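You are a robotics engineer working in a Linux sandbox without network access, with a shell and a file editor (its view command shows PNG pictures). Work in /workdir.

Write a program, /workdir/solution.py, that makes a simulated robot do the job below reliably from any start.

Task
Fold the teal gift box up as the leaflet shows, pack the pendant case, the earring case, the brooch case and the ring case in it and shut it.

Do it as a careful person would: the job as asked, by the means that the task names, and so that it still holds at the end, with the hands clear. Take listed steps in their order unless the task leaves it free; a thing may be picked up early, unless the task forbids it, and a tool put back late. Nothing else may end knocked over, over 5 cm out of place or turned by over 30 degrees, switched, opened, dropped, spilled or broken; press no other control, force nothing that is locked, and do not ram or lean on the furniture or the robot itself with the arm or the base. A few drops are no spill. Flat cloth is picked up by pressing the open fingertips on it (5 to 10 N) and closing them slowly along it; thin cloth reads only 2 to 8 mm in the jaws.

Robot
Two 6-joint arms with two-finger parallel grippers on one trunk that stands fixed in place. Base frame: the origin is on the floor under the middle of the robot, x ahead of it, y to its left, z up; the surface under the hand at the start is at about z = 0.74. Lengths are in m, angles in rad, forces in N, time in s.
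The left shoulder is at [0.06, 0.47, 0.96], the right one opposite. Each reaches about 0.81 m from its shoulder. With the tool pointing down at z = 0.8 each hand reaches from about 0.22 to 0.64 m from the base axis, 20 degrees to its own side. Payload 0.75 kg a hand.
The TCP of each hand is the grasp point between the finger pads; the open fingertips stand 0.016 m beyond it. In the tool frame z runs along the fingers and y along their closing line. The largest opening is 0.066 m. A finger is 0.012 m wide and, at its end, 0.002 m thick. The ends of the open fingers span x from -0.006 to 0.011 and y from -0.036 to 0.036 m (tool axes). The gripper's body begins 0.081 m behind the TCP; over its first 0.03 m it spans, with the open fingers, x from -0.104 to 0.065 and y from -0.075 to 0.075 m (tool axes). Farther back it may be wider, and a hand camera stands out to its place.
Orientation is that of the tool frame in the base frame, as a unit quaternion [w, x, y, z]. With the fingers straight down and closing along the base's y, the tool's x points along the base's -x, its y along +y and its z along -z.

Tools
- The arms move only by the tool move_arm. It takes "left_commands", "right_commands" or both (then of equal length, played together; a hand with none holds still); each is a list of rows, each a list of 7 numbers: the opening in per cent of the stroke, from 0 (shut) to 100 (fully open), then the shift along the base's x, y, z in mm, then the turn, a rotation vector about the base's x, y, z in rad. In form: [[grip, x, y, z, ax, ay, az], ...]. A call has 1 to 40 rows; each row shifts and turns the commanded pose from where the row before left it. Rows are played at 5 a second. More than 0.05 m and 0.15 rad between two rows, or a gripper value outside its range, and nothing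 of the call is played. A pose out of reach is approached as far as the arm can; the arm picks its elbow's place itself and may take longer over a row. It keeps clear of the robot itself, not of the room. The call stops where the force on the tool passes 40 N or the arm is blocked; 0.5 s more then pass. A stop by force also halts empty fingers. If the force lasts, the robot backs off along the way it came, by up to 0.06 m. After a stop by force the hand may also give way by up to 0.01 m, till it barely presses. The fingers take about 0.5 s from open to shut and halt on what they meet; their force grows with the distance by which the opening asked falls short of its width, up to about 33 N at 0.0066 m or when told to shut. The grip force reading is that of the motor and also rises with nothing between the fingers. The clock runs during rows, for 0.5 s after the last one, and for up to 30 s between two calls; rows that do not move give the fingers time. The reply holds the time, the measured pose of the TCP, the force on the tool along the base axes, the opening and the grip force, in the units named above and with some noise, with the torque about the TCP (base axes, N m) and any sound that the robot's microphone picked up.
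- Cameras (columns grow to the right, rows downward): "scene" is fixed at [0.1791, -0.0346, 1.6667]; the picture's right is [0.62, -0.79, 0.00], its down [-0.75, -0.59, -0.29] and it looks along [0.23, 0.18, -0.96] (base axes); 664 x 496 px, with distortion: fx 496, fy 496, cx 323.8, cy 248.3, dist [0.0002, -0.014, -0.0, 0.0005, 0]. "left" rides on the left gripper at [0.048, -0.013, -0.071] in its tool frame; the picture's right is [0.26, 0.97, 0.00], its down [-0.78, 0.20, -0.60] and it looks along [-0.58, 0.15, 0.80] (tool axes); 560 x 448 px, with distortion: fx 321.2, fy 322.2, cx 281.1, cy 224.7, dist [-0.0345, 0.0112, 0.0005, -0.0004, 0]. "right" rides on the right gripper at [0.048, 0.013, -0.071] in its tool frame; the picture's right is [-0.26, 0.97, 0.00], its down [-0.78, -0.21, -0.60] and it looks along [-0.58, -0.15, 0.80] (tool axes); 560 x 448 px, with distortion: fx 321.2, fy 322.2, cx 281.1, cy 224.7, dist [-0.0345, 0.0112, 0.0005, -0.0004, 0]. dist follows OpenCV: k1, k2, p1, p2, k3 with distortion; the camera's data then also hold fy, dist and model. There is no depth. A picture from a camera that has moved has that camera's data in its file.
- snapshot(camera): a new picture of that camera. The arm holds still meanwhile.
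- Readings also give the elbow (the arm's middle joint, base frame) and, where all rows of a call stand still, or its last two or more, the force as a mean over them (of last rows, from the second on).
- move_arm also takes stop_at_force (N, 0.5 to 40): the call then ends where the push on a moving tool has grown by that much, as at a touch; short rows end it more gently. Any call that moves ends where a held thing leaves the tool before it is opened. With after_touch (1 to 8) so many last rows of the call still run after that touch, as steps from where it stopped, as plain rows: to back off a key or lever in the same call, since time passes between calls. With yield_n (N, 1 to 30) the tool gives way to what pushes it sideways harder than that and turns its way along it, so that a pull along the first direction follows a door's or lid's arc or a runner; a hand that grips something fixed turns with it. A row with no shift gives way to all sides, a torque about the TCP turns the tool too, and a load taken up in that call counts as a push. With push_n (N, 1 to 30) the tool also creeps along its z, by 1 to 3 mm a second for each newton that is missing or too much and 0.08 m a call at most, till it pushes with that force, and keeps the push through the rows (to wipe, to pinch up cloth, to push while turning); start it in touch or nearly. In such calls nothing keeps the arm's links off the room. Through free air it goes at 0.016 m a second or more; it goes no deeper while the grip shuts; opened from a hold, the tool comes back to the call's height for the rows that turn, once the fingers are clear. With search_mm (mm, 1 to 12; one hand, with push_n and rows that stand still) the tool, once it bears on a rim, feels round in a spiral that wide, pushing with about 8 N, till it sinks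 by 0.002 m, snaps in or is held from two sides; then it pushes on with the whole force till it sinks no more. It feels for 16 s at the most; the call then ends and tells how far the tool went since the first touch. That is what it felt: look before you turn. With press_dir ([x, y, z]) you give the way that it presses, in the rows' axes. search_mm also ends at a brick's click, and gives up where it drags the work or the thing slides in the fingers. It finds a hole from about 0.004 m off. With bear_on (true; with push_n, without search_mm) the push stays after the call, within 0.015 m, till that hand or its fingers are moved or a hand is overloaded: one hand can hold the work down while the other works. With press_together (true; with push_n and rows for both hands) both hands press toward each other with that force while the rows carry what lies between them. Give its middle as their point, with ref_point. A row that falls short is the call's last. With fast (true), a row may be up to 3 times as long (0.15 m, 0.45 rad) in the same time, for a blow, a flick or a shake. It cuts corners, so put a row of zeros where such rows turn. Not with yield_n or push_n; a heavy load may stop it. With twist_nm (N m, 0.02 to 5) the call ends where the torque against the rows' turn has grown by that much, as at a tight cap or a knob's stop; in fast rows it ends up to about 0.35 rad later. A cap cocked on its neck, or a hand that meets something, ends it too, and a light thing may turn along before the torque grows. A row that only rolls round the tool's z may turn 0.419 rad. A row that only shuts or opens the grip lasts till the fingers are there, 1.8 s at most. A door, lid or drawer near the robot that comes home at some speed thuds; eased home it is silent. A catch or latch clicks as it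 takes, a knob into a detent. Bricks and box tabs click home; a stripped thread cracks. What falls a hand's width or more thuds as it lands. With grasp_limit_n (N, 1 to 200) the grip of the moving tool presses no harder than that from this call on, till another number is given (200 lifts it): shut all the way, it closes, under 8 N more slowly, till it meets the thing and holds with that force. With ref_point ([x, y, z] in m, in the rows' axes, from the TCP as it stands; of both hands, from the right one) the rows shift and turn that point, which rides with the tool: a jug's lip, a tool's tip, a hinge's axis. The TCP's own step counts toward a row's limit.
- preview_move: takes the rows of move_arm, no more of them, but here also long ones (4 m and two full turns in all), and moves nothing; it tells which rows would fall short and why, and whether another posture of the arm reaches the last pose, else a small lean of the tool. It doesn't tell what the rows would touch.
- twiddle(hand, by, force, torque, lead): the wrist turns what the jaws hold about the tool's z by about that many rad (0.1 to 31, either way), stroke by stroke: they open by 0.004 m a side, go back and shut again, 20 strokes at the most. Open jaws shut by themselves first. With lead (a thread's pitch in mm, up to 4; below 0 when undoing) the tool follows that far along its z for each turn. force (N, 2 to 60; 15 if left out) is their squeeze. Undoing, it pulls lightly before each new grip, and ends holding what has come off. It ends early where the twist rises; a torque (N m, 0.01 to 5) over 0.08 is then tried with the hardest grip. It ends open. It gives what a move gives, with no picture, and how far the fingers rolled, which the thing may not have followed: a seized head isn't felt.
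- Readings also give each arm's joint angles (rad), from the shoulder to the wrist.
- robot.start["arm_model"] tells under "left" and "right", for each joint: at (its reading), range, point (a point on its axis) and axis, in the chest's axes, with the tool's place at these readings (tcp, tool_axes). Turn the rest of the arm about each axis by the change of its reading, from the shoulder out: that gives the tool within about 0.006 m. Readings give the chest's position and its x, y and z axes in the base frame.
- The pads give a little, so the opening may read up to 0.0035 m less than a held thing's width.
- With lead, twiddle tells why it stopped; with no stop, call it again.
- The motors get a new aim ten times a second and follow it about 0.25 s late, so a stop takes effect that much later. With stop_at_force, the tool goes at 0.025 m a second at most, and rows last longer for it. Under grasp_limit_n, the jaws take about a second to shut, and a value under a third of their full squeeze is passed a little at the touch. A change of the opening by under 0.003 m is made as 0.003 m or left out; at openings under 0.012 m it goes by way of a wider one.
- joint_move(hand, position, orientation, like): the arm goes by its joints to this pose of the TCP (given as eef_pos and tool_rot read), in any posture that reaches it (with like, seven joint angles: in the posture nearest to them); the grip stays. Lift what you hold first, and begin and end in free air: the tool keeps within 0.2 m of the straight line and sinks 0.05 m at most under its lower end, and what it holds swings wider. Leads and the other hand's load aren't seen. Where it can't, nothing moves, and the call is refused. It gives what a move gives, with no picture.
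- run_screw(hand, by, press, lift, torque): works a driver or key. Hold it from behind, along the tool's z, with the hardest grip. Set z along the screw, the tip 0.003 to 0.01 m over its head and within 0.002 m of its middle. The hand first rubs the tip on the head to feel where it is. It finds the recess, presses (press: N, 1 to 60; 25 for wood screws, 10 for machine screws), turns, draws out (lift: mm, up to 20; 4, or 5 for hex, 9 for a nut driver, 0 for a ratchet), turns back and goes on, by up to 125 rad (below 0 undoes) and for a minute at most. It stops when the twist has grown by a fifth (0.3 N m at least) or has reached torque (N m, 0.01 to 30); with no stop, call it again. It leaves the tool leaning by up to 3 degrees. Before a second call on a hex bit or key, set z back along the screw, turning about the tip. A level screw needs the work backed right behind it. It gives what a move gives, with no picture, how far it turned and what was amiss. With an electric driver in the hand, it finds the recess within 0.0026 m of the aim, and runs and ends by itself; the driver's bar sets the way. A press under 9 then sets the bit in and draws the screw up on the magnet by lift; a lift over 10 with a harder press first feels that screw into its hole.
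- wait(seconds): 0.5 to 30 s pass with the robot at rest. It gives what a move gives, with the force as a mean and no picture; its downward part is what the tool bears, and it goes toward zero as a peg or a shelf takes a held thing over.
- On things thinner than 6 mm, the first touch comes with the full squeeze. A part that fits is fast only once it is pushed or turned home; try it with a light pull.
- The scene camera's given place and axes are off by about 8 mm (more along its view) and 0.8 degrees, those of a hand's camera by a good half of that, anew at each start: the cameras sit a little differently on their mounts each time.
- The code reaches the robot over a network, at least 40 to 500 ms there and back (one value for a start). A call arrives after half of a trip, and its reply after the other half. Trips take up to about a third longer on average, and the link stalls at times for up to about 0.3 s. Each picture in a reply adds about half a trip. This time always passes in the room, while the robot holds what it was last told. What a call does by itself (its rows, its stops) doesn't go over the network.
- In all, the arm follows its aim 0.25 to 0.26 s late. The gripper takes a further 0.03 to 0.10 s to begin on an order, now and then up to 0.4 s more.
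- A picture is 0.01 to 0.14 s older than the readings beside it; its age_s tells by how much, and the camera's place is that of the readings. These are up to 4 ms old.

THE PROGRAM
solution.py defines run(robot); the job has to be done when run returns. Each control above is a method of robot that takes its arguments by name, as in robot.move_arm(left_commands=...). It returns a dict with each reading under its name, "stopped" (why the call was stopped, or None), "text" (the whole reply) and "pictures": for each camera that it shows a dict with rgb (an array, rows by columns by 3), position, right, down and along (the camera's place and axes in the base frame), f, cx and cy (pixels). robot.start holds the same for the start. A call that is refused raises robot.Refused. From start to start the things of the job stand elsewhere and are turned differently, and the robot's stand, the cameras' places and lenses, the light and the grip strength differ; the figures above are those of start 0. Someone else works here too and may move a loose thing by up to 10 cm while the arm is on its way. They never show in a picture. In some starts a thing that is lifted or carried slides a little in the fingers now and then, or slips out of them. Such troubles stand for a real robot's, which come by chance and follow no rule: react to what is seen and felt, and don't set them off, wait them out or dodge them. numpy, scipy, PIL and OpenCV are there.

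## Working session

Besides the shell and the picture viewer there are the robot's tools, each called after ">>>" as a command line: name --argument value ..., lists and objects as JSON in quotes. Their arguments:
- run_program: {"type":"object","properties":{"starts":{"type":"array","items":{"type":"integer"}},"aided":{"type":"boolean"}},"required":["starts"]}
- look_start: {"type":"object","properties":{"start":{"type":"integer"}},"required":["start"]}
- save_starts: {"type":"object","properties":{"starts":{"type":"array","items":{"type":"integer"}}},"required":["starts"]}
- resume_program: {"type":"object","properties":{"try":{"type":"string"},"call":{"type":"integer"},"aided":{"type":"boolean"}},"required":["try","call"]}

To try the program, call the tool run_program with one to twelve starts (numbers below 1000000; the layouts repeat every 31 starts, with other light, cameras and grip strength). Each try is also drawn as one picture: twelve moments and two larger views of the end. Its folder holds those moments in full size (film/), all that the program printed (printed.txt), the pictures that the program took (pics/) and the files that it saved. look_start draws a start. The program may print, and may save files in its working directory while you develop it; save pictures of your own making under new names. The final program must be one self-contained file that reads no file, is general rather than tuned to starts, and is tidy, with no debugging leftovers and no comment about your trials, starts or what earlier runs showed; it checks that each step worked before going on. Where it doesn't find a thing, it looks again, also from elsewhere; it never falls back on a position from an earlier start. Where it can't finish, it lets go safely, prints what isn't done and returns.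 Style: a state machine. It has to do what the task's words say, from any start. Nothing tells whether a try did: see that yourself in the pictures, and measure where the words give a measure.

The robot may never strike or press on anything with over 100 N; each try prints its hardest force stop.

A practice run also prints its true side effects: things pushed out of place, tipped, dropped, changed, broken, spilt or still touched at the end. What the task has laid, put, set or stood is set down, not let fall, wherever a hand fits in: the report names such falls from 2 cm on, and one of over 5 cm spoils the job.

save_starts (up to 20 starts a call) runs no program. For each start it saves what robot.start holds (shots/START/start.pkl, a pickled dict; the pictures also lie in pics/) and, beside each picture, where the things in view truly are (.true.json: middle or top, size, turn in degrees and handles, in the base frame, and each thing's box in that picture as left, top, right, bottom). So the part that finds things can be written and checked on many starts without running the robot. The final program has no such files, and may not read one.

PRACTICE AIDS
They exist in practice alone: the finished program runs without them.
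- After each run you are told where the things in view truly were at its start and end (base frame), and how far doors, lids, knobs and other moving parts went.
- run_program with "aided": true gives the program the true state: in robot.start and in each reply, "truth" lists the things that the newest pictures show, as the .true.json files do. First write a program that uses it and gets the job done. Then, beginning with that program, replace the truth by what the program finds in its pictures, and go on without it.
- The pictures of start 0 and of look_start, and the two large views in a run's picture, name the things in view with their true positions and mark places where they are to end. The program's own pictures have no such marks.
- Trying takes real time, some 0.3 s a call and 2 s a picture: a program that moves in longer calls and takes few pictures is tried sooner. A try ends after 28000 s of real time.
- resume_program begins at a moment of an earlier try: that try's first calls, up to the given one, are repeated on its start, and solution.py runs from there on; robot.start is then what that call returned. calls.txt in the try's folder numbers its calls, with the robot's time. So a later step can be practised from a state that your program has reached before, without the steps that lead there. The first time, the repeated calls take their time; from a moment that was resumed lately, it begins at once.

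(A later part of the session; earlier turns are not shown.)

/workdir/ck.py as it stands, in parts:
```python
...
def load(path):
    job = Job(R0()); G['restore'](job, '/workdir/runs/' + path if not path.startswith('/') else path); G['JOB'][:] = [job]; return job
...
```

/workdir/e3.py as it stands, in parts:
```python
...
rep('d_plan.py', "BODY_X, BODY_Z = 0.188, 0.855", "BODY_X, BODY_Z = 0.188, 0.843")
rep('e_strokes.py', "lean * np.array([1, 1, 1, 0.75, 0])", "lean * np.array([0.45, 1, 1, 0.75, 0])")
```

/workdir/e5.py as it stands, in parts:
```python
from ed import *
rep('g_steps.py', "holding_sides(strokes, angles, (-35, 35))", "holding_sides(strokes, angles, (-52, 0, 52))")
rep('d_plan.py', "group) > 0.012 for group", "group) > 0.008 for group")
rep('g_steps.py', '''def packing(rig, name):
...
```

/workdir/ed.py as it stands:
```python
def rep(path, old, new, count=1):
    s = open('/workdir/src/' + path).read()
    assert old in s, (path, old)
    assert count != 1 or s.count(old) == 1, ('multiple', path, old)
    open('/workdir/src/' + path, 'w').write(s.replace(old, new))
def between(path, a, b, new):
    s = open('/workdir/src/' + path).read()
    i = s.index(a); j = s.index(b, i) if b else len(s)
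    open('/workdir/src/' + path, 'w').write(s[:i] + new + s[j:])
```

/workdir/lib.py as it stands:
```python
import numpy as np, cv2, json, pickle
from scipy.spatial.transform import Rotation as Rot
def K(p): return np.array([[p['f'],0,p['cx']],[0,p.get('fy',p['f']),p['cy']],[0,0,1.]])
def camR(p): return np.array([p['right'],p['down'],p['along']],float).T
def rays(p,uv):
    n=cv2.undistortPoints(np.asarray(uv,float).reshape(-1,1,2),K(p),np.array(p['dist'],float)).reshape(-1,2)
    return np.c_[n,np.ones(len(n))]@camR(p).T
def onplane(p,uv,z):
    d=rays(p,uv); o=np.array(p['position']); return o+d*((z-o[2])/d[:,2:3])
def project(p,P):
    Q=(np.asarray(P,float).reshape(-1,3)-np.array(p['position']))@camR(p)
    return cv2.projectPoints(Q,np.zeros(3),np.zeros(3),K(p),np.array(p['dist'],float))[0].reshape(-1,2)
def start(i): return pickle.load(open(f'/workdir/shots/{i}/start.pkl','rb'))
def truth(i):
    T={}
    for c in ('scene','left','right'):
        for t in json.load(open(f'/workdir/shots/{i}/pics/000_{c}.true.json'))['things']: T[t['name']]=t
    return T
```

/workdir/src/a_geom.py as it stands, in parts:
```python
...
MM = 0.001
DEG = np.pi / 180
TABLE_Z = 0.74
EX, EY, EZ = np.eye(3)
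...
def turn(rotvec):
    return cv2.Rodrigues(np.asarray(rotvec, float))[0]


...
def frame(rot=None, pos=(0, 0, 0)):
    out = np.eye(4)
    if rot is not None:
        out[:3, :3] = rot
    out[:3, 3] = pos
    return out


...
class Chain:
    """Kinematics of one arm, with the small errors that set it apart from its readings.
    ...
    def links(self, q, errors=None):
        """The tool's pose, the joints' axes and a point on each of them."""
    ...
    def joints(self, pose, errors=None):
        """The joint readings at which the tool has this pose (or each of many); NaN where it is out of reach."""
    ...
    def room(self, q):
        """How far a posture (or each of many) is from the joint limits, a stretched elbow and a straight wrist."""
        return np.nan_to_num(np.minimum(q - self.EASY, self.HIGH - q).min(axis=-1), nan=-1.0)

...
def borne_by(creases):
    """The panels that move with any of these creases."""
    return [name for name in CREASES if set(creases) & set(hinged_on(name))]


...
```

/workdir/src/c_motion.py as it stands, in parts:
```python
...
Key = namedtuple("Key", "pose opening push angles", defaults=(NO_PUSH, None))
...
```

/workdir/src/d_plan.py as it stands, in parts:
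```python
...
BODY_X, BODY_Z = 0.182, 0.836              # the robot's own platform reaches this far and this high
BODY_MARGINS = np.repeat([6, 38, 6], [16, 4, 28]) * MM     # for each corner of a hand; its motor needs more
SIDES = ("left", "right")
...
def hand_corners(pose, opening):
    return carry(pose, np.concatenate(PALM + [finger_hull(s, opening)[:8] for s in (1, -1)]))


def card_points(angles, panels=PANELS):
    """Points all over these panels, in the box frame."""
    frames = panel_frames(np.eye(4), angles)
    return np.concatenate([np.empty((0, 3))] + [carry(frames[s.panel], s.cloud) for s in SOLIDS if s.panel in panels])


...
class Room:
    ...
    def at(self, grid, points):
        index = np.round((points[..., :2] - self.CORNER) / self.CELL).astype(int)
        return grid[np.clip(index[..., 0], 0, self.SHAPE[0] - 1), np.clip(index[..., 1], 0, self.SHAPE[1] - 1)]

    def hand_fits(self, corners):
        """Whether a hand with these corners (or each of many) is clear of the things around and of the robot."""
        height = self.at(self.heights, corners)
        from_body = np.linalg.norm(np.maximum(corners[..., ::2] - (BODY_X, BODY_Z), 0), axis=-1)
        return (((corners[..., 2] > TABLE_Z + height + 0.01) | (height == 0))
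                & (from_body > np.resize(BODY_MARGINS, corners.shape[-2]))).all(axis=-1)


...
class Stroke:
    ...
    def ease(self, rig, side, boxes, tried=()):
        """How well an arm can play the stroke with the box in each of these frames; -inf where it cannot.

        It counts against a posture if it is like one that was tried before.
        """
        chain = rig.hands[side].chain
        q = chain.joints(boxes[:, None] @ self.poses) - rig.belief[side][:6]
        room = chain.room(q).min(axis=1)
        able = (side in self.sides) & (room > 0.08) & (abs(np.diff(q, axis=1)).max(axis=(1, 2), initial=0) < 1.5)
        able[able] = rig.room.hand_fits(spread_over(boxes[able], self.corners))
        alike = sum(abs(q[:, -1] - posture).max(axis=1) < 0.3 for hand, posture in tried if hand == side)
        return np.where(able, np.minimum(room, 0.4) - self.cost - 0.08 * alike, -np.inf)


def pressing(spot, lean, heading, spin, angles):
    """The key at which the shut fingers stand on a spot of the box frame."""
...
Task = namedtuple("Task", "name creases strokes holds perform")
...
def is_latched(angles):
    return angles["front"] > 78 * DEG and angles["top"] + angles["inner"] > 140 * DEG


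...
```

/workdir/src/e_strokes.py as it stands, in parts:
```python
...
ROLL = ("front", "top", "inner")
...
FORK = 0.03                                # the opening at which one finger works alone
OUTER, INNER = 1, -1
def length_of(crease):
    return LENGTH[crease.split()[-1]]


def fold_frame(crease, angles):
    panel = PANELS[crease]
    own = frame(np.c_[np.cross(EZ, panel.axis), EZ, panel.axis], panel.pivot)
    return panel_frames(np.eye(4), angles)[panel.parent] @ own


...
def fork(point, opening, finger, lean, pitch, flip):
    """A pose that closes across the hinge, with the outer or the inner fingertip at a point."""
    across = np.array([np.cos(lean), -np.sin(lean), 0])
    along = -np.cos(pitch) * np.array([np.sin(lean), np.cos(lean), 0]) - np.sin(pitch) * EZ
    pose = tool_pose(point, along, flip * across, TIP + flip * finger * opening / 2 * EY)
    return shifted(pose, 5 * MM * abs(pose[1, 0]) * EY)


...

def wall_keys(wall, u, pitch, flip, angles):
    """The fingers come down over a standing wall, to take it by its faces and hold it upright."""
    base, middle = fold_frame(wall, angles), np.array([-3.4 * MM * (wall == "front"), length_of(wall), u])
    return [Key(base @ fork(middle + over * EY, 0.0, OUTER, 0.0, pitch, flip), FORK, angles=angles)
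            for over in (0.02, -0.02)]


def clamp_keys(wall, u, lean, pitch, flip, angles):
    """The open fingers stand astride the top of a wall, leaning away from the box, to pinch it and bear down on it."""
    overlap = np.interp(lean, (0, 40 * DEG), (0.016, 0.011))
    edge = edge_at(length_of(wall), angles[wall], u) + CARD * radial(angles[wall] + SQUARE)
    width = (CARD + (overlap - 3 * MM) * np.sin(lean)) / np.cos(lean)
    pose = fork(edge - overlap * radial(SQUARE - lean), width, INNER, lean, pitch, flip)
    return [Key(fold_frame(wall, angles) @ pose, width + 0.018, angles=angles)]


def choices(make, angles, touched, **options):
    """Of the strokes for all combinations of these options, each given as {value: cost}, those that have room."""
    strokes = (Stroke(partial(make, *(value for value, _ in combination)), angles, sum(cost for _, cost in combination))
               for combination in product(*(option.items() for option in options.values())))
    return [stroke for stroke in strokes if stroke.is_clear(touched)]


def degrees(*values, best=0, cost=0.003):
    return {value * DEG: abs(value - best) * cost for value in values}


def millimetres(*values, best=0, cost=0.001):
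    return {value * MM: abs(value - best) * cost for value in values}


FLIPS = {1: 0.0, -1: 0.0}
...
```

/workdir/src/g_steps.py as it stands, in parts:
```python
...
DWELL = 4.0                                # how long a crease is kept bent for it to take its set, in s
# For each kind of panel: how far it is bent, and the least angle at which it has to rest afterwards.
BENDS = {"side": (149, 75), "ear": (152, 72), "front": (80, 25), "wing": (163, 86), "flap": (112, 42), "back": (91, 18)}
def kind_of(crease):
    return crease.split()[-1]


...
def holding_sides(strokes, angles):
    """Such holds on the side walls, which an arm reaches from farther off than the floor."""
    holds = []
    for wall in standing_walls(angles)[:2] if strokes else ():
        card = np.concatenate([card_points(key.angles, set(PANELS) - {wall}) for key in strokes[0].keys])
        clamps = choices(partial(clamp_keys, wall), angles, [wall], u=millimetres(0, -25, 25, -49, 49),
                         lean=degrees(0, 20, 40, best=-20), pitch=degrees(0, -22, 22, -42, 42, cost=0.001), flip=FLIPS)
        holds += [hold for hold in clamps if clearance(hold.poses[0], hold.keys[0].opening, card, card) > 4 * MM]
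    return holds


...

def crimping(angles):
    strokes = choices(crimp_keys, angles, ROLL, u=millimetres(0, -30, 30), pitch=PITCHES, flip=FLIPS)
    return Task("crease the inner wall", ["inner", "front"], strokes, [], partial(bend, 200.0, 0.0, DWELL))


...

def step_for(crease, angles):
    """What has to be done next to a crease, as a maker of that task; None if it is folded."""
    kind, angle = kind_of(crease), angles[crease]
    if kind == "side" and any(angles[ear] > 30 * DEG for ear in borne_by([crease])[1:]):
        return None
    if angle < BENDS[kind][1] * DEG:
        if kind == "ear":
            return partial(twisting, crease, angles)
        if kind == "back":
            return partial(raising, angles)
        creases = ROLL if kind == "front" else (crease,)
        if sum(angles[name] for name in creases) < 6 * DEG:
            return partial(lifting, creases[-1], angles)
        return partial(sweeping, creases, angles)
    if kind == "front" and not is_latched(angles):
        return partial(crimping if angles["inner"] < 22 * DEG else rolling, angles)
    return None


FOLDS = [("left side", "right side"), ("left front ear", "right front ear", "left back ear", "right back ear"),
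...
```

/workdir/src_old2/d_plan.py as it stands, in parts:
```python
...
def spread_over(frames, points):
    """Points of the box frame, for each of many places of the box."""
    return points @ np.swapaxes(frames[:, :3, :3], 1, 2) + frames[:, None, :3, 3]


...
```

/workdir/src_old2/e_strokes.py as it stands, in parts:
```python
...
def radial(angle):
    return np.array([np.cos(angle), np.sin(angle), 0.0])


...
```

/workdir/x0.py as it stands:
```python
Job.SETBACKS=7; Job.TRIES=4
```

```bash
cd /workdir && W=170 ./L 369 420 '078_start16' | sed -E 's/Ls [0-9].*//'; grep -n "T " runs/078_start16/log.txt | grep -o "T [0-9]* [0-9]* [0-9]* y[-0-9]* t[0-9]*" | tr '\n' ';'
```

```text
369 PLAN 1s crease the inner wall left 0.22 [0.0, 0.262, 1.0] [] 3 [ 401.2 224.1 -144.9]
371 look s ok 93/99 0.95 B 386 269 y-164.9 | y-165 t0 fr 41 top 15 in 1 
371 PLAN 1s crease the inner wall left 0.25 [0.0, 0.0, 1.0] [] 5 [ 416.3 239.1 -214.9]
373 look l ok 77/78 0.99 B 386 270 y-164.7 | y-165 t0 fr 41 top 15 in 1 
374 f [40, 7, 12] l [-88 2 21] miss [-1.3 1.5 -0.7] F [0 2 2] w 29.9 | y-165 t0 fr 41 top 15 in 1 
375 grip 15 l [-87 1 18] miss [-0.6 0.9 -3.2] F [2 1 5] w 2.0 | y-165 t0 fr 41 top 15 in 1 
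377 grip 200 l [-74 103 16] miss [ 2.4 -0.6 -6.2] F [ 4 -5 1] w 30.3 | y146 t0 fr 41 top 15 in 1 
380 look l ok 148/158 0.98 B 415 240 y-214.4 | y146 t0 fr 41 top 15 in 1 
380 PLAN 0s crease the inner wall left 0.30 [0.03, 0.0, 1.0] [] 
382 look l ok 105/111 0.98 B 416 241 y-214.8 | y146 t0 fr 41 top 15 in 1 
383 f [41, 7, 13] l [ -31 -108 41] miss [-0.9 -1. -1.2] F [-2 0 1] w 25.8 | y146 t0 fr 41 top 15 in 1 
384 grip 200.0 l [ -31 -108 41] miss [-1. -0.5 -1.6] F [-1 -1 3] w 2.0 | y145 t0 fr 38 top 18 in 4 
385 f [22, 14, 22] l [ -29 -115 27] miss [ 0.9 0.3 -3. ] F [4 4 5] w 2.0 | T 412 244 746 y146 t4 fr 21 top 28 in 11 
386 f [8, 16, 31] l [ -28 -119 13] miss [ 1.7 0.2 -5.4] F [ 3 2 10] w 2.0 | T 414 249 765 y145 t21 fr 21 top 35 in 18 
387 f [0, 12, 42] l [ -29 -120 11] miss [ 1.5 -0.5 -1.2] F [ 5 3 22] w 3.1 | T 414 249 765 y145 t21 fr 21 top 22 in 26 
388 f [0, 12, 75] l [ -29 -115 12] miss [ 1.4 -1.5 -2.3] F [ 4 0 28] w 2.0 | T 415 249 766 y145 t22 fr 21 top 7 in 78 
389 f [0, 12, 92] l [ -29 -111 11] miss [ 1.3 -0.8 -2.5] F [ 4 1 25] w 2.0 | T 415 249 767 y145 t22 fr 21 top 6 in 98 
391 f [0, 12, 81] l [ -29 -113 12] miss [ 1. -0.3 -2.4] F [ 6 2 14] w 2.0 | T 414 248 764 y145 t20 fr 20 top 6 in 87 
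392 f [12, 12, 64] l [ -26 -111 15] miss [ 3.5 1.2 -8.5] F [1 0 1] w 2.0 | T 412 245 762 y146 t17 fr 19 top 14 in 71 
393 f [36, 12, 42] l [ -35 -104 44] miss [-4.8 -0.7 3.1] F [-6 -2 -3] w 2.0 | T 417 239 748 y146 t1 fr 29 top 14 in 47 
394 grip 200 l [ -34 -104 44] miss [-3.7 -0.4 3.3] F [-7 -2 -2] w 25.8 | y146 t0 fr 31 top 14 in 47 
397 look l ok 188/191 0.98 B 417 237 y-214.1 in 45 fr 33 ['in 39(26,0) fr 36(32,0)'] | y146 t0 fr 31 top 14 in 47 
397 PLAN 7s fold the inner wall down right -0.06 [-0.03, 0.559, -0.262, 1.0] [([-92, 10, 41], [0.0, 0.0, 0.384, 1.0]), ([-75, -59, 56], [0.785, -2.618, 0.0])] 12 [372.3 1
399 look s ok 130/134 0.98 B 417 237 y-214.1 | y146 t0 fr 31 top 14 in 47 
399 PLAN 7s fold the inner wall down right -0.06 [-0.03, 0.559, -0.262, 1.0] [([-92, 10, 41], [0.0, 0.0, 0.384, 1.0]), ([-75, -59, 56], [0.785, -2.618, 0.0])] 12 [372.2 1
401 look l ok 102/110 0.98 B 418 237 y-214.2 | y146 t0 fr 31 top 14 in 47 
402 f [32, 15, 46] l [-89 -29 19] miss [-2.8 1.1 -2.8] F [-1 0 2] w 29.9 | y146 t0 fr 31 top 14 in 47 
403 grip 15 l [-89 -29 18] miss [-2.5 1. -4.1] F [ 2 -1 6] w 2.0 | y146 t0 fr 31 top 14 in 47 
405 grip 200 l [34 67 26] miss [-5.9 2.7 3.6] F [-6 0 -2] w 30.3 | y-94 t0 fr 32 top 14 in 47 
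408 look l ok 156/170 0.99 B 373 112 y-93.6 | y-94 t0 fr 32 top 14 in 47 
408 PLAN 1s fold the inner wall down right 0.16 [-0.03, 0.559, -0.262, 1.0] [([-92, 10, 41], [0.0, 0.0, 0.384, 1.0]), ([-77, -53, 56], [0.96, -2.618, 4.712])] 
halt before fold the inner wall down
END 408 {} [] 
T 386 272 741 y-165 t0;T 386 272 741 y-165 t0;T 386 272 741 y-165 t0;T 384 273 741 y-165 t0;T 414 243 741 y146 t0;T 414 243 741 y146 t0;T 414 243 741 y146 t0;T 414 243 741 y146 t0;T 414 244 741 y145 t0;T 412 244 746 y146 t4;T 414 249 765 y145 t21;T 414 249 765 y145 t21;T 415 249 766 y145 t22;T 415 249 767 y145 t22;T 414 248 764 y145 t20;T 412 245 762 y146 t17;T 417 239 748 y146 t1;T 417 239 742 y146 t0;T 417 239 742 y146 t0;T 417 239 742 y146 t0;T 417 239 742 y146 t0;T 417 239 742 y146 t0;T 418 239 741 y146 t0;T 373 115 742 y-94 t0;T 373 115 742 y-94 t0;
```

```bash
cd /workdir && W=190 ./L 314 345 '077_start13' | grep -v "look s" | sed -E 's/fr [0-9?]+ top [-0-9?]+ in [-0-9?]+//' | head -30; echo; W=190 ./L 371 395 '077_start13' | sed -E 's/fr [0-9?]+ top [-0-9?]+ in [-0-9?]+//' | head -20; echo; cat po.py; cat PO
```

```text
314 look l ok 61/67 0.99 B 392 96 y-117.7 in 9 ['in 12(22,0)'] | y-117 t0 fr -0 top 9 in -1 Ls 86 Rs 87 LF 86 RF 85 OFF [('top', -1, '9'), ('in', 9, '-1')]
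314 PLAN 2s fold the front up left 0.19 [1.396, 0.03, 0.384, 0.524, 1.0] [([92, -4, 43], [0.0, 0.349, 0.0, 1.0])] 
317 look r ok 161/178 0.98 B 393 95 y-117.9 | y-117 t0 fr -0 top 9 in -1 Ls 86? Rs 87 LF 86 RF 85 OFF [('top', -1, '9'), ('in', 7, '-1')]
321 f [1, -1, 9] r [87 0 27] miss [ 0. -0.1 -0.4] F [-1 -1 2] w 25.4 | y-117 t0 fr -0 top 9 in -1 Ls 86? Rs 87 LF 86 RF 85
322 grip 18 r [88 -1 24] miss [ 1.4 -0.6 -3.6] F [3 0 1] w 2.2 | y-117 t0  Ls 86? Rs 70 LF 86 RF 85
323 f [1, -1, 9] r [88 0 23] miss [ 1.2 -0.3 -4.3] F [ 3 -1 14] w 2.2 | y-117 t0  Ls 86? Rs 70 LF 86 RF 85
325 look l ok 49/55 1.00 B 395 102 y-117.7 | y-117 t0  Ls 86 Rs 69 LF 86 RF 85 OFF [('Rs', 87, '69'), ('top', -1, '9'), ('in', 8, '-1')]
326 f [1, -1, 8] l [ -29 -145 17] miss [ 0.9 2.2 -0. ] F [-1 -3 3] w 29.9 | y-117 t0  Ls 86 Rs 69 LF 86 RF 85
330 h [80, 6, 15] l [-30 -57 84] miss [ 0.2 0.6 -0.9] F [ 0 -5 2] w 30.2 | T 398 104 743 y-121 t1  Ls 86 Rs 68 LF 86 RF 85
332 h [30, 6, 15] l [ -29 -113 49] miss [ 0.9 0.3 -0.4] F [0 1 2] w 29.9 | y-121 t0  Ls 85 Rs 68 LF 87 RF 85
335 grip 200 r [95 3 23] miss [ 0.4 1.4 -4.5] F [2 1 1] w 25.2 | y-120 t0  Ls 85 Rs 70 LF 87 RF 85
339 look l ok 205/244 0.98 B 399 98 y-119.8 fr 19 in 33 ['fr 15(44,76) in 36(31,52)'] | y-120 t0  Ls 85 Rs 70 LF 87 RF 85 OFF [('fr', 19, '39'), ('in', 33, '2')]
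339 PLAN 1s fold the front up left 0.24 [1.396, -0.03, 0.384, 0.0, 1.0] [([100, 2, 44], [0.0, 0.349, -0.384, 1.0])] 
341 look r ok 84/122 0.98 B 400 98 y-120.6 | y-120 t0  Ls 85? Rs 70 LF 87 RF 85 OFF [('fr', 20, '39'), ('in', 32, '2')]
END 970 {'fold the left side up': 2, 'fold the right side up': 3, 'fold the front up': 2, 'fold the inner wall down': 3, 'raise the back wall': 2, 'pack the pendant case': 2, 'shut the lid':

371 look l ok 169/197 0.94 B 404 103 y-120.8 fr 51 in 6 ['fr 57(6,23) in 0(4,19)'] | y-120 t0  Ls 84 Rs 70 LF 87 RF 85 
371 PLAN 1s crease the inner wall left 0.27 [0.0, 0.0, 1.0] [([102, 2, 43], [0.0, 0.349, -0.384, 1.0])] 
373 look r ok 102/105 0.98 B 402 101 y-121.0 | y-120 t0  Ls 84 Rs 70 LF 87 RF 85 OFF [('top', 6, '12')]
379 f [51, 7, 6] r [96 1 30] miss [0.1 0.8 2.3] F [ 1 -1 2] w 25.4 | y-120 t0  Ls 84 Rs 70 LF 87 RF 85
380 grip 18 r [96 1 28] miss [-0.1 1.3 0.1] F [ 4 -1 3] w 2.2 | y-120 t0  Ls 84 Rs 70 LF 87 RF 85
381 f [51, 7, 6] r [97 1 28] miss [ 0.2 1.4 -0.1] F [ 5 -2 14] w 2.2 | y-120 t0  Ls 84 Rs 69 LF 87 RF 85
383 look l ok 101/113 0.99 B 400 102 y-120.9 | y-120 t0  Ls 84 Rs 69 LF 87 RF 85 OFF [('top', 5, '12'), ('in', 8, '1')]
384 f [52, 5, 8] l [ 0 -99 50] miss [-0.1 0.6 1.5] F [-2 -4 2] w 25.9 | y-120 t0  Ls 84 Rs 69 LF 87 RF 85
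385 grip 200.0 l [ 0 -98 50] miss [0.2 1.4 1.1] F [-3 -7 4] w 1.8 | y-120 t0  Ls 84 Rs 69 LF 87 RF 85
386 f [30, 15, 82] l [ 0 -96 39] miss [0.4 3.7 4.1] F [-1 -1 3] w 2.0 | y-120 t0  Ls 84 Rs 68 LF 87 RF 85
388 f [38, 14, 38] l [ 1 -102 44] miss [0.8 0.3 1.6] F [ 3 7 -4] w 1.8 | y-120 t0  Ls 84 Rs 68 LF 87 RF 85
389 grip 200 l [ 1 -102 44] miss [0.8 0.4 1.9] F [-1 1 0] w 25.7 | y-120 t0  Ls 84 Rs 68 LF 87 RF 85
392 grip 200 r [96 3 26] miss [ 0.3 1.4 -1.6] F [ 3 -1 1] w 25.2 | y-120 t0  Ls 84 Rs 70 LF 87 RF 85
END 970 {'fold the left side up': 2, 'fold the right side up': 3, 'fold the front up': 2, 'fold the inner wall down': 3, 'raise the back wall': 2, 'pack the pendant case': 2, 'shut the lid':

# planning only, over layouts, with nominal outcomes
from ck import *
import os
CACHE = {}
def cached(mk):
    if mk.func.__name__ == 'packing': return mk
    ang = mk.args[-1]; key = (mk.func.__name__, mk.args[:-1], tuple(round(a / DEG) for a in ang.values()))
    def f():
        if key not in CACHE: CACHE[key] = mk()
        return CACHE[key]
    return f
def setup(i):
    path = '/tmp/po_%d.pkl' % i
    r = R0(); r.start = lib.start(i); job = Job(r); rig = job.rig; B = rig.belief; room = rig.room
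    if not os.path.exists(path):
        pics = [rig.picture(c, r.start) for c in ('left', 'right', 'scene')]
        B.guess('place', find_blank(B, pics), [0.02, 0.02, 0.06]); [B.fit_box(p) for p in pics]
        for p in pics: room.see(B, p)
        G['_find_case'] and None
        T = {**lib.truth(i)}; cases = {}
        for n in CASES:
            if n in T: cases[n] = np.r_[T[n]['centre'][:2], T[n]['yaw'] * DEG]
        ks = list(cases); assert len(ks) >= 3, (i, ks)
        if len(ks) == 3:
            m = [n for n in CASES if n not in cases][0]; N = list(CASES); j = N.index(m); opp = N[3 - j]
            cases[m] = sum(cases[n] for n in ks if n != opp) - cases[opp]; cases[m][2] = cases[opp][2]
        c = np.mean([p[:2] for p in cases.values()], axis=0); d = cases['earring case'][:2] - cases['pendant case'][:2] + cases['ring case'][:2] - cases['brooch case'][:2]
        loc = carry(inverse(placed([*c, np.arctan2(d[1], d[0])])), room.cells)
        tray = (abs(loc[:, :2]) < 0.08).all(axis=1)
        x, y = room.cells[:, :2].T; ty = T.get('polishing cloth', {}).get('centre', [0.458, -0.37]); 
        room.bare |= (x < ty[0] + 0.17) & (y > ty[1] + 0.13) & (y < ty[1] + 0.8); room.bare &= ~tray
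        pickle.dump((B['place'], room.bare, cases), open(path, 'wb'))
    place, room.bare, room.cases = pickle.load(open(path, 'rb')); rig.belief.__init__(); B.guess('place', place, 0.001); room.measure()
    for h in rig.hands.values(): h.chain = B.chains[h.side]
    return job
AFTER = {'side': 82, 'ear': 86, 'wing': 98, 'flap': 65, 'back': 30}
def apply(job, P):
    B = job.rig.belief; n = P.task.name; c = P.task.creases
    def put(**k):
        for a, v in k.items(): B.guess(a, v * DEG, 0.01)
    if n.startswith('lift'): put(**{c[0]: 20}) if c[0] != 'inner' else put(front=8, top=8, inner=14)
    elif n == 'fold the front up': put(front=38, top=10, inner=14)
    elif n.startswith('crease'): put(front=35, top=14, inner=37)
    elif 'inner wall down' in n: B.lock_front()
    elif n.startswith('pack'): B.packed[n[9:]] = P.stroke.make.args[0]
    elif n.startswith('shut'): put(back=87, lid=94, flap=86)
    else:
        put(**{c[0]: AFTER[kind_of(c[0])]})
        if 'side' in c[0]: put(**{c[0].replace('side', 'front ear'): -8, c[0].replace('side', 'back ear'): -8})
def abbr(n):
    w = n.split(); s = ' '.join(w[2:]).replace(' up', '').replace(' in', '') if w[0] != 'pack' else w[2][:1]
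    return {'lift': '^', 'fold': '', 'crease': 'crimp', 'raise': '', 'pack': '+', 'shut': 'shut'}[w[0]] + {'the': ''}.get(s, SHORT.get(s, 'roll' if 'down' in s else 'bk' if 'back' in s else '' if w[0] in ('crease', 'shut') else s))
def play(i, stop=None, verbose=False):
    job = setup(i); G['JOB'][:] = [job]; rig = job.rig; G['locate'] = lambda *a: None; out = []; hauls = 0; t = time.time(); worst = 1
    for _ in range(60):
        steps = [cached(m) for m in job.open_steps()]
        if not steps: break
        if stop and stop in steps[0]().name: return job
        try: P, way = G['_plan_any'](rig, steps, job.content() if hasattr(job, 'content') else (0.05 if job.hauls == 0 else -1))
        except Trouble as e: out.append('FAIL ' + str(e)[23:]); break
        if way:
            job.hauls += 1; hauls += 1; out.append('>(%.0f,%.0f,%.0f)' % tuple(way[-1] * (100, 100, 1 / DEG))); rig.belief.guess('place', way[-1], 0.001); continue
        job.hauls = 0; worst = min(worst, P.score)
        if verbose or not P.task.name.startswith(('lift', 'pack')) or P.score < 0.05: out.append('%s%s%.0f' % (abbr(P.task.name), {'left': '<', 'right': '|'}[P.side], 100 * P.score))
        if verbose: print(P.task.name, P.side, round(P.score, 2), [round(float(a), 3) for a in P.stroke.make.args if isinstance(a, (int, float))], [(h.make.func.__name__, np.round(carry(h.poses[-1], TIP) * 1000).astype(int).tolist(), [round(float(a) / DEG) for a in h.make.args if isinstance(a, (int, float))]) for h in P.holds])
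        apply(job, P)
    job.out = out
    print(i, 'h%d' % hauls, 'min %.0f' % (100 * worst), '%.0fs' % (time.time() - t), ' '.join(out if os.environ.get('V') else out[-2:] if 'FAIL' in out[-1] else []), flush=True)
    return job
if __name__ == '__main__':
    for i in sys.argv[1:]: play(int(i))
#!/bin/bash
cd /workdir; export OMP_NUM_THREADS=1 OPENBLAS_NUM_THREADS=1
python3 po.py $(seq 0 2 30) > po0.txt 2>&1 & python3 po.py $(seq 1 2 30) > po1.txt 2>&1; wait; sort -n po0.txt po1.txt
```

```bash
cd /workdir && cat ck.py | head -40; cat > t50.py <<'E'
from ck import *
import pickle
for run, n, side in (('077_start11', 273, 'left'), ('077_start16', 307, 'left'), ('077_start23', 330, 'right')):
    calls = {c[0]: c for c in pickle.load(open('runs/%s/calls.pkl' % run, 'rb'))}
    prev = [calls[k] for k in range(n - 3, n) if side + '_eef_pos' in calls[k][3]][-1]
    def pose_of(r):
        w, x, y, z = r[side + '_tool_rot']; return frame(Rotation.from_quat([x, y, z, w]).as_matrix(), r[side + '_eef_pos'])
    P = pose_of(prev[3]); rows = np.array(calls[n][2][side + '_commands'])
    print(run, len(rows), [l for l in open('runs/%s/log.txt' % run) if l.startswith('   ! %d' % n)][0][60:200].strip())
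    ch = Chain(side)
    for i, r in enumerate(rows, 1):
        P = frame(turn(r[4:]) @ P[:3, :3], P[:3, 3] + r[1:4] * MM)
        c = hand_corners(P, 0.026); fb = np.linalg.norm(np.maximum(c[:, ::2] - (BODY_X, BODY_Z), 0), axis=-1) - BODY_MARGINS
        wrist = P[:3, 3] - ch.HAND * P[:3, 2]
        if i > len(rows) - 9 or i % 5 == 0: print(i, (P[:3, 3] * 1000).round(), 'wrist', (wrist * 1000).round(), 'x', P[:3, 0].round(1), 'margin %.0f at %d' % (fb.min() * 1000, fb.argmin()), (c[fb.argmin()] * 1000).round(), 'elbow', (ch.links(ch.joints(P))[2][2] * 1000).round())
E
python3 t50.py
```

```text
import sys, pickle, numpy as np, cv2, time
G={}; exec(compile(open('/workdir/solution.py').read(),'solution.py','exec'), G); globals().update(G)
import lib
class R0:
    def __init__(s): s.start = lib.start(0); s.n = 0; s.truth = {}; s.Refused = RuntimeError
def load(path):
    job = Job(R0()); G['restore'](job, '/workdir/runs/' + path if not path.startswith('/') else path); G['JOB'][:] = [job]; return job
def drawmap(job, places=None, extra=()):
    rig = job.rig; room = rig.room; k = 3
    im = np.full(room.SHAPE + (3,), 255, np.uint8); im[~room.bare.reshape(room.SHAPE)] = 200
    im[room.distances < 0] = (120, 120, 120); im[room.heights > 0.1] //= 2
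    im = cv2.resize(im, None, fx=k, fy=k, interpolation=cv2.INTER_NEAREST)
    def px(p): q = (np.asarray(p)[..., :2] - room.CORNER) / room.CELL * k; return np.round(q[..., ::-1]).astype(np.int32)
    def box(B, col):
        fr = panel_frames(B, rig.belief.angles())
        for s in SOLIDS: cv2.polylines(im, [px(carry(fr[s.panel], s.vertices[:len(s.corners)]))], True, col, 1)
    if places is not None:
        for b in places.boxes: cv2.circle(im, tuple(px(b[:3, 3]).tolist()), 2, (0, 160, 255), -1)
    box(rig.belief.box(), (128, 128, 0))
    for B in extra: box(B, (0, 0, 255))
    for n, p in room.cases.items(): cv2.circle(im, tuple(px(p).tolist()), 8, (0, 0, 200), 1)
    cv2.line(im, tuple(px(np.array([BODY_X, -1])).tolist()), tuple(px(np.array([BODY_X, 1])).tolist()), (255, 0, 0), 1)
    return im[::-1, ::-1][90:-60, 90:-270]
077_start11 6 r as the arm can: row 4 (row 4: the arm would meet the robot's body; short by 0.004 m and 0.0 rad)"]
1 [266. 150. 844.] wrist [ 157.  155. 1011.] x [ 0.  1. -0.] margin 22 at 5 [163. 185. 864.] elbow [  99.  345. 1236.]
2 [273. 149. 827.] wrist [164. 150. 995.] x [0. 1. 0.] margin 6 at 1 [168. 116. 848.] elbow [ 106.  330. 1228.]
3 [278. 148. 820.] wrist [170. 149. 988.] x [0. 1. 0.] margin -1 at 1 [174. 115. 841.] elbow [ 110.  324. 1224.]
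4 [283. 147. 813.] wrist [174. 149. 980.] x [0. 1. 0.] margin -6 at 1 [179. 114. 833.] elbow [ 114.  318. 1220.]
5 [288. 147. 805.] wrist [179. 149. 973.] x [0. 1. 0.] margin -4 at 1 [184. 114. 825.] elbow [ 118.  313. 1216.]
6 [293. 147. 798.] wrist [184. 148. 965.] x [0. 1. 0.] margin 1 at 1 [189. 114. 818.] elbow [ 123.  308. 1212.]
077_start16 16 r as the arm can: row 16 (row 16: the arm would meet the robot's body; short by 0.011 m and 0.0 rad)"]
5 [281. 305. 889.] wrist [ 258.  306. 1087.] x [-0.8  0.6 -0.1] margin 85 at 43 [266. 299. 871.] elbow [  72.  460. 1265.]
8 [260. 238. 878.] wrist [ 219.  234. 1074.] x [-0.6  0.8 -0.1] margin 63 at 43 [247. 237. 859.] elbow [  89.  428. 1262.]
9 [254. 216. 875.] wrist [ 206.  210. 1069.] x [-0.5  0.9 -0.1] margin 55 at 43 [240. 217. 855.] elbow [  92.  412. 1259.]
10 [247. 194. 871.] wrist [ 193.  186. 1064.] x [-0.4  0.9 -0.1] margin 49 at 43 [235. 196. 851.] elbow [  95.  395. 1254.]
11 [241. 171. 868.] wrist [ 180.  162. 1058.] x [-0.3  0.9 -0.1] margin 43 at 43 [229. 175. 848.] elbow [  96.  377. 1249.]
12 [234. 149. 865.] wrist [ 168.  138. 1053.] x [-0.2  1.  -0. ] margin 37 at 43 [224. 155. 844.] elbow [  96.  359. 1243.]
13 [228. 126. 861.] wrist [ 155.  114. 1047.] x [-0.2  1.  -0. ] margin 31 at 43 [219. 133. 841.] elbow [  95.  340. 1235.]
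14 [222. 103. 858.] wrist [ 142.   90. 1041.] x [-0.1  1.   0. ] margin 26 at 43 [214. 112. 838.] elbow [  92.  321. 1225.]
15 [222. 103. 843.] wrist [ 142.   91. 1026.] x [-0.1  1.   0. ] margin 19 at 45 [177.  76. 861.] elbow [  94.  314. 1221.]
16 [222. 104. 829.] wrist [ 142.   91. 1012.] x [-0.1  1.   0. ] margin 5 at 45 [177.  76. 847.] elbow [  96.  306. 1216.]
077_start23 21 ar as the arm can: row 21 (row 21: the arm would meet the robot's body; short by 0.006 m and 0.0 rad)"]
5 [ 298. -304.  892.] wrist [ 286. -306. 1092.] x [-0.8 -0.6 -0.1] margin 102 at 35 [ 283. -297.  875.] elbow [  87. -450. 1264.]
10 [ 275. -182.  880.] wrist [ 245. -199. 1077.] x [-0.5 -0.8 -0.2] margin 76 at 35 [ 260. -180.  862.] elbow [ 108. -399. 1254.]
13 [ 260. -109.  873.] wrist [ 221. -135. 1067.] x [-0.4 -0.9 -0.2] margin 61 at 35 [ 246. -110.  854.] elbow [ 114. -357. 1239.]
14 [255. -85. 871.] wrist [ 213. -114. 1064.] x [-0.3 -0.9 -0.2] margin 56 at 35 [242. -86. 851.] elbow [ 115. -342. 1232.]
15 [250. -63. 868.] wrist [ 205.  -93. 1060.] x [-0.2 -1.  -0.2] margin 51 at 35 [237. -65. 848.] elbow [ 115. -327. 1225.]
16 [245. -39. 866.] wrist [ 197.  -71. 1057.] x [-0.2 -1.  -0.2] margin 46 at 35 [233. -42. 846.] elbow [ 114. -312. 1216.]
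17 [240. -15. 864.] wrist [ 189.  -50. 1054.] x [-0.1 -1.  -0.2] margin 42 at 35 [229. -19. 843.] elbow [ 113. -297. 1207.]
18 [236.   9. 862.] wrist [ 181.  -29. 1050.] x [-0.  -1.  -0.2] margin 38 at 35 [225.   4. 841.] elbow [ 111. -282. 1196.]
19 [231.  33. 860.] wrist [ 173.   -8. 1047.] x [ 0.  -1.  -0.2] margin 33 at 33 [221.  37. 841.] elbow [ 109. -267. 1184.]
20 [229.  28. 837.] wrist [ 172.  -11. 1025.] x [ 0.  -1.  -0.2] margin 15 at 39 [185.   1. 857.] elbow [ 111. -262. 1178.]
21 [228.  28. 821.] wrist [ 172.  -11. 1009.] x [ 0.  -1.  -0.2] margin -1 at 39 [184.   1. 841.] elbow [ 112. -256. 1172.]
```

```bash
cd /workdir && python3 - <<'E'
from ed import *
between('e_strokes.py','def wall_keys','def clamp_keys','''def wall_keys(wall, u, pitch, flip, angles):
    """The fingers come down astride a standing wall, to take it by its faces and hold it upright."""
    base, edge = fold_frame(wall, angles), length_of(wall) * radial(angles[wall])
    middle = np.array([-3.4 * MM if wall == "front" else edge[0] / 2, edge[1], u])
    return [Key(base @ fork(middle + over * EY, 0.0, OUTER, 0.0, pitch, flip), FORK + abs(edge[0]),
                angles={**angles, wall: angle})
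            for over, angle in ((0.02, angles[wall]), (-0.02, max(angles[wall], 82 * DEG)))]


''')
rep('g_steps.py','lean=degrees(0, 20, 40, best=-20)','lean=degrees(0, 10, best=-10)')
rep('e_strokes.py','''    overlap = np.interp(lean, (0, 40 * DEG), (0.016, 0.011))
    edge =''','''    overlap = 0.016
    edge =''')
rep('g_steps.py','''def crimping(angles):''','''def righting(wall, angles):
    strokes = choices(partial(wall_keys, wall), angles, [wall], u=millimetres(0, -20, 20),
                      pitch=degrees(0, -25, 25, -45, 45), flip=FLIPS)
    return Task(f"stand the {wall} upright", [wall], strokes, [], partial(bend, 18.0, 0.0, DWELL))


def crimping(angles):''')
between('g_steps.py','def step_for','FOLDS =','''def step_for(crease, angles):
    """What has to be done next to a crease, as a maker of that task; None if it is folded."""
    kind, angle = kind_of(crease), angles[crease]
    creases = ROLL if kind == "front" else (crease,)
    raised = sum(angles[name] for name in creases)
    if kind == "front" and angles["inner"] > CREASED and raised > 65 * DEG:
        return None if is_latched(angles) else partial(rolling, angles)
    if angle >= BENDS[kind][1] * DEG:
        return partial(crimping, angles) if kind == "front" else None
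    if kind == "side" and any(angles[ear] > 30 * DEG for ear in borne_by([crease])[1:]):
        return None if is_latched(angles) else partial(righting, crease, angles)
    if kind == "ear":
        return partial(twisting, crease, angles)
    if kind == "back":
        return partial(raising, angles)
    return partial(lifting, creases[-1], angles) if raised < 6 * DEG else partial(sweeping, creases, angles)


''')
rep('g_steps.py','''# For each kind of panel:''','''CREASED = 30 * DEG                         # the inner wall's crease has been broken if it rests at more than this
# For each kind of panel:''')
rep('d_plan.py','''    def hand_fits(self, corners):
        """Whether a hand with these corners (or each of many) is clear of the things around and of the robot."""
        height = self.at(self.heights, corners)
        from_body = np.linalg.norm(np.maximum(corners[..., ::2] - (BODY_X, BODY_Z), 0), axis=-1)
        return (((corners[..., 2] > TABLE_Z + height + 0.01) | (height == 0))
                & (from_body > np.resize(BODY_MARGINS, corners.shape[-2]))).all(axis=-1)
''','''    def hand_fits(self, corners):
        """Whether a hand with these corners (or each of many) is clear of the things around and of the robot."""
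        height = self.at(self.heights, corners)
        return ((corners[..., 2] > TABLE_Z + height + 0.01) | (height == 0)).all(axis=-1) & (from_body(corners) > 0)
''')
rep('d_plan.py','''def card_points(''','''def from_body(corners):
    """How much room a hand with these corners (or each of many) has to spare from the robot's platform."""
    distances = np.linalg.norm(np.maximum(corners[..., ::2] - (BODY_X, BODY_Z), 0), axis=-1)
    return (distances - np.resize(BODY_MARGINS, corners.shape[-2])).min(axis=-1)


def card_points(''')
rep('d_plan.py','np.repeat([6, 38, 6], [16, 4, 28])','np.repeat([6, 38, 6, 12], [16, 4, 12, 16])')
rep('d_plan.py','''        able[able] = rig.room.hand_fits(spread_over(boxes[able], self.corners))
        alike = sum(abs(q[:, -1] - posture).max(axis=1) < 0.3 for hand, posture in tried if hand == side)
        return np.where(able, np.minimum(room, 0.4) - self.cost - 0.08 * alike, -np.inf)''',
'''        alike = sum(abs(q[:, -1] - posture).max(axis=1) < 0.3 for hand, posture in tried if hand == side)
        ease = np.where(able, np.minimum(room, 0.4) - self.cost - 0.08 * alike, -np.inf)
        corners = spread_over(boxes[able], self.corners)
        ease[able] -= np.where(rig.room.hand_fits(corners), 15 * np.maximum(0.016 - from_body(corners), 0), np.inf)
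        return ease''')
E
sed -i 's/put(front=35, top=14, inner=37)/put(front=32, top=14, inner=44)/' po.py
./mk.sh x0.py; (./PO > po_all.txt 2>&1 &) ; W=170 ./L 0 60 '077_start18' | head -40
```

```text
 2 case s pend 1.00 [456.1 -4.3 165.9] ([0.443, -0.015, 0.752], 166.0, 0)
 2 case s earr 0.98 [378.5 21.3 155.9] ([0.365, 0.011, 0.752], 156.0, 0)
 2 case s broo 1.00 [432.5 -79.7 158.6] ([0.418, -0.091, 0.752], 159.0, 0)
 2 case s ring 1.00 [352.9 -55. 80.3] ([0.34, -0.065, 0.752], 170.0, 0)
 4 look r ok 304/310 0.98 B 467 253 y-84.6 | y-84 t0 
 7 look l ok 273/289 0.97 B 466 251 y-84.4 | y-84 t0 
 9 look l ok 172/174 0.99 B 466 251 y-84.4 | y-84 t0 
 12 look l ok 199/214 0.98 B 466 251 y-84.4 | y-84 t0 
 14 look l ok 178/179 0.99 B 466 251 y-84.4 | y-84 t0 
 14 TROUBLE the left hand finds no way to [0.5 0.4 0.8]
 17 grip 200 l [-94 -56 180] miss [ 0.1 0. -2.2] F [ 0 0 -3] w 66.0 | y-84 t0 
 24 case s pend 1.00 [446.5 -16.1 165.3] ([0.443, -0.015, 0.752], 166.0, 0)
 24 case s earr 0.98 [369. 10.3 155.7] ([0.365, 0.011, 0.752], 156.0, 0)
 24 case s broo 1.00 [421.7 -91.2 158.3] ([0.418, -0.091, 0.752], 159.0, 0)
 24 case s ring 1.00 [342.7 -65.8 169.6] ([0.34, -0.065, 0.752], 170.0, 0)
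 26 look r ok 223/243 0.98 B 468 252 y-84.4 | y-84 t0 
 29 look r ok 313/331 0.98 B 467 252 y-84.4 | y-84 t0 
 32 look l ok 108/140 0.99 B 468 252 y-84.4 | y-84 t0 
 34 look l ok 169/184 0.99 B 468 252 y-84.4 | y-84 t0 
 36 look l ok 177/179 0.99 B 467 252 y-84.5 | y-84 t0 
 36 TROUBLE the left hand finds no way to [0.5 0.4 0.8]
 39 grip 200 l [-93 -57 181] miss [ 0. 0.1 -0.3] F [-1 -2 -1] w 66.0 | y-84 t0 
 46 case s pend 1.00 [446.4 -15.3 165.4] ([0.443, -0.015, 0.752], 166.0, 0)
 46 case s earr 0.98 [369. 11.1 155.5] ([0.365, 0.011, 0.752], 156.0, 0)
 46 case s broo 1.00 [422.2 -90.4 158.4] ([0.418, -0.091, 0.752], 159.0, 0)
 46 case s ring 1.00 [342.8 -65. 169.5] ([0.34, -0.065, 0.752], 170.0, 0)
 48 look r ok 216/236 0.99 B 468 252 y-84.5 | y-84 t0 
 51 look r ok 311/335 0.97 B 467 252 y-84.5 | y-84 t0 
 54 look l ok 106/138 0.99 B 468 252 y-84.5 | y-84 t0 
 56 look l ok 186/200 0.99 B 467 252 y-84.5 | y-84 t0 
 58 look l ok 178/180 0.99 B 467 252 y-84.5 | y-84 t0 
 58 TROUBLE the left hand finds no way to [0.5 0.4 0.8]
END 139 {} ['the left hand finds no way to [0.5 0.4 0.8]', 'the left hand finds no way to [0.5 0.4 0.8]', 'the left hand finds no way to [0.5 0.4 0.8]', 'the left hand fi
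```

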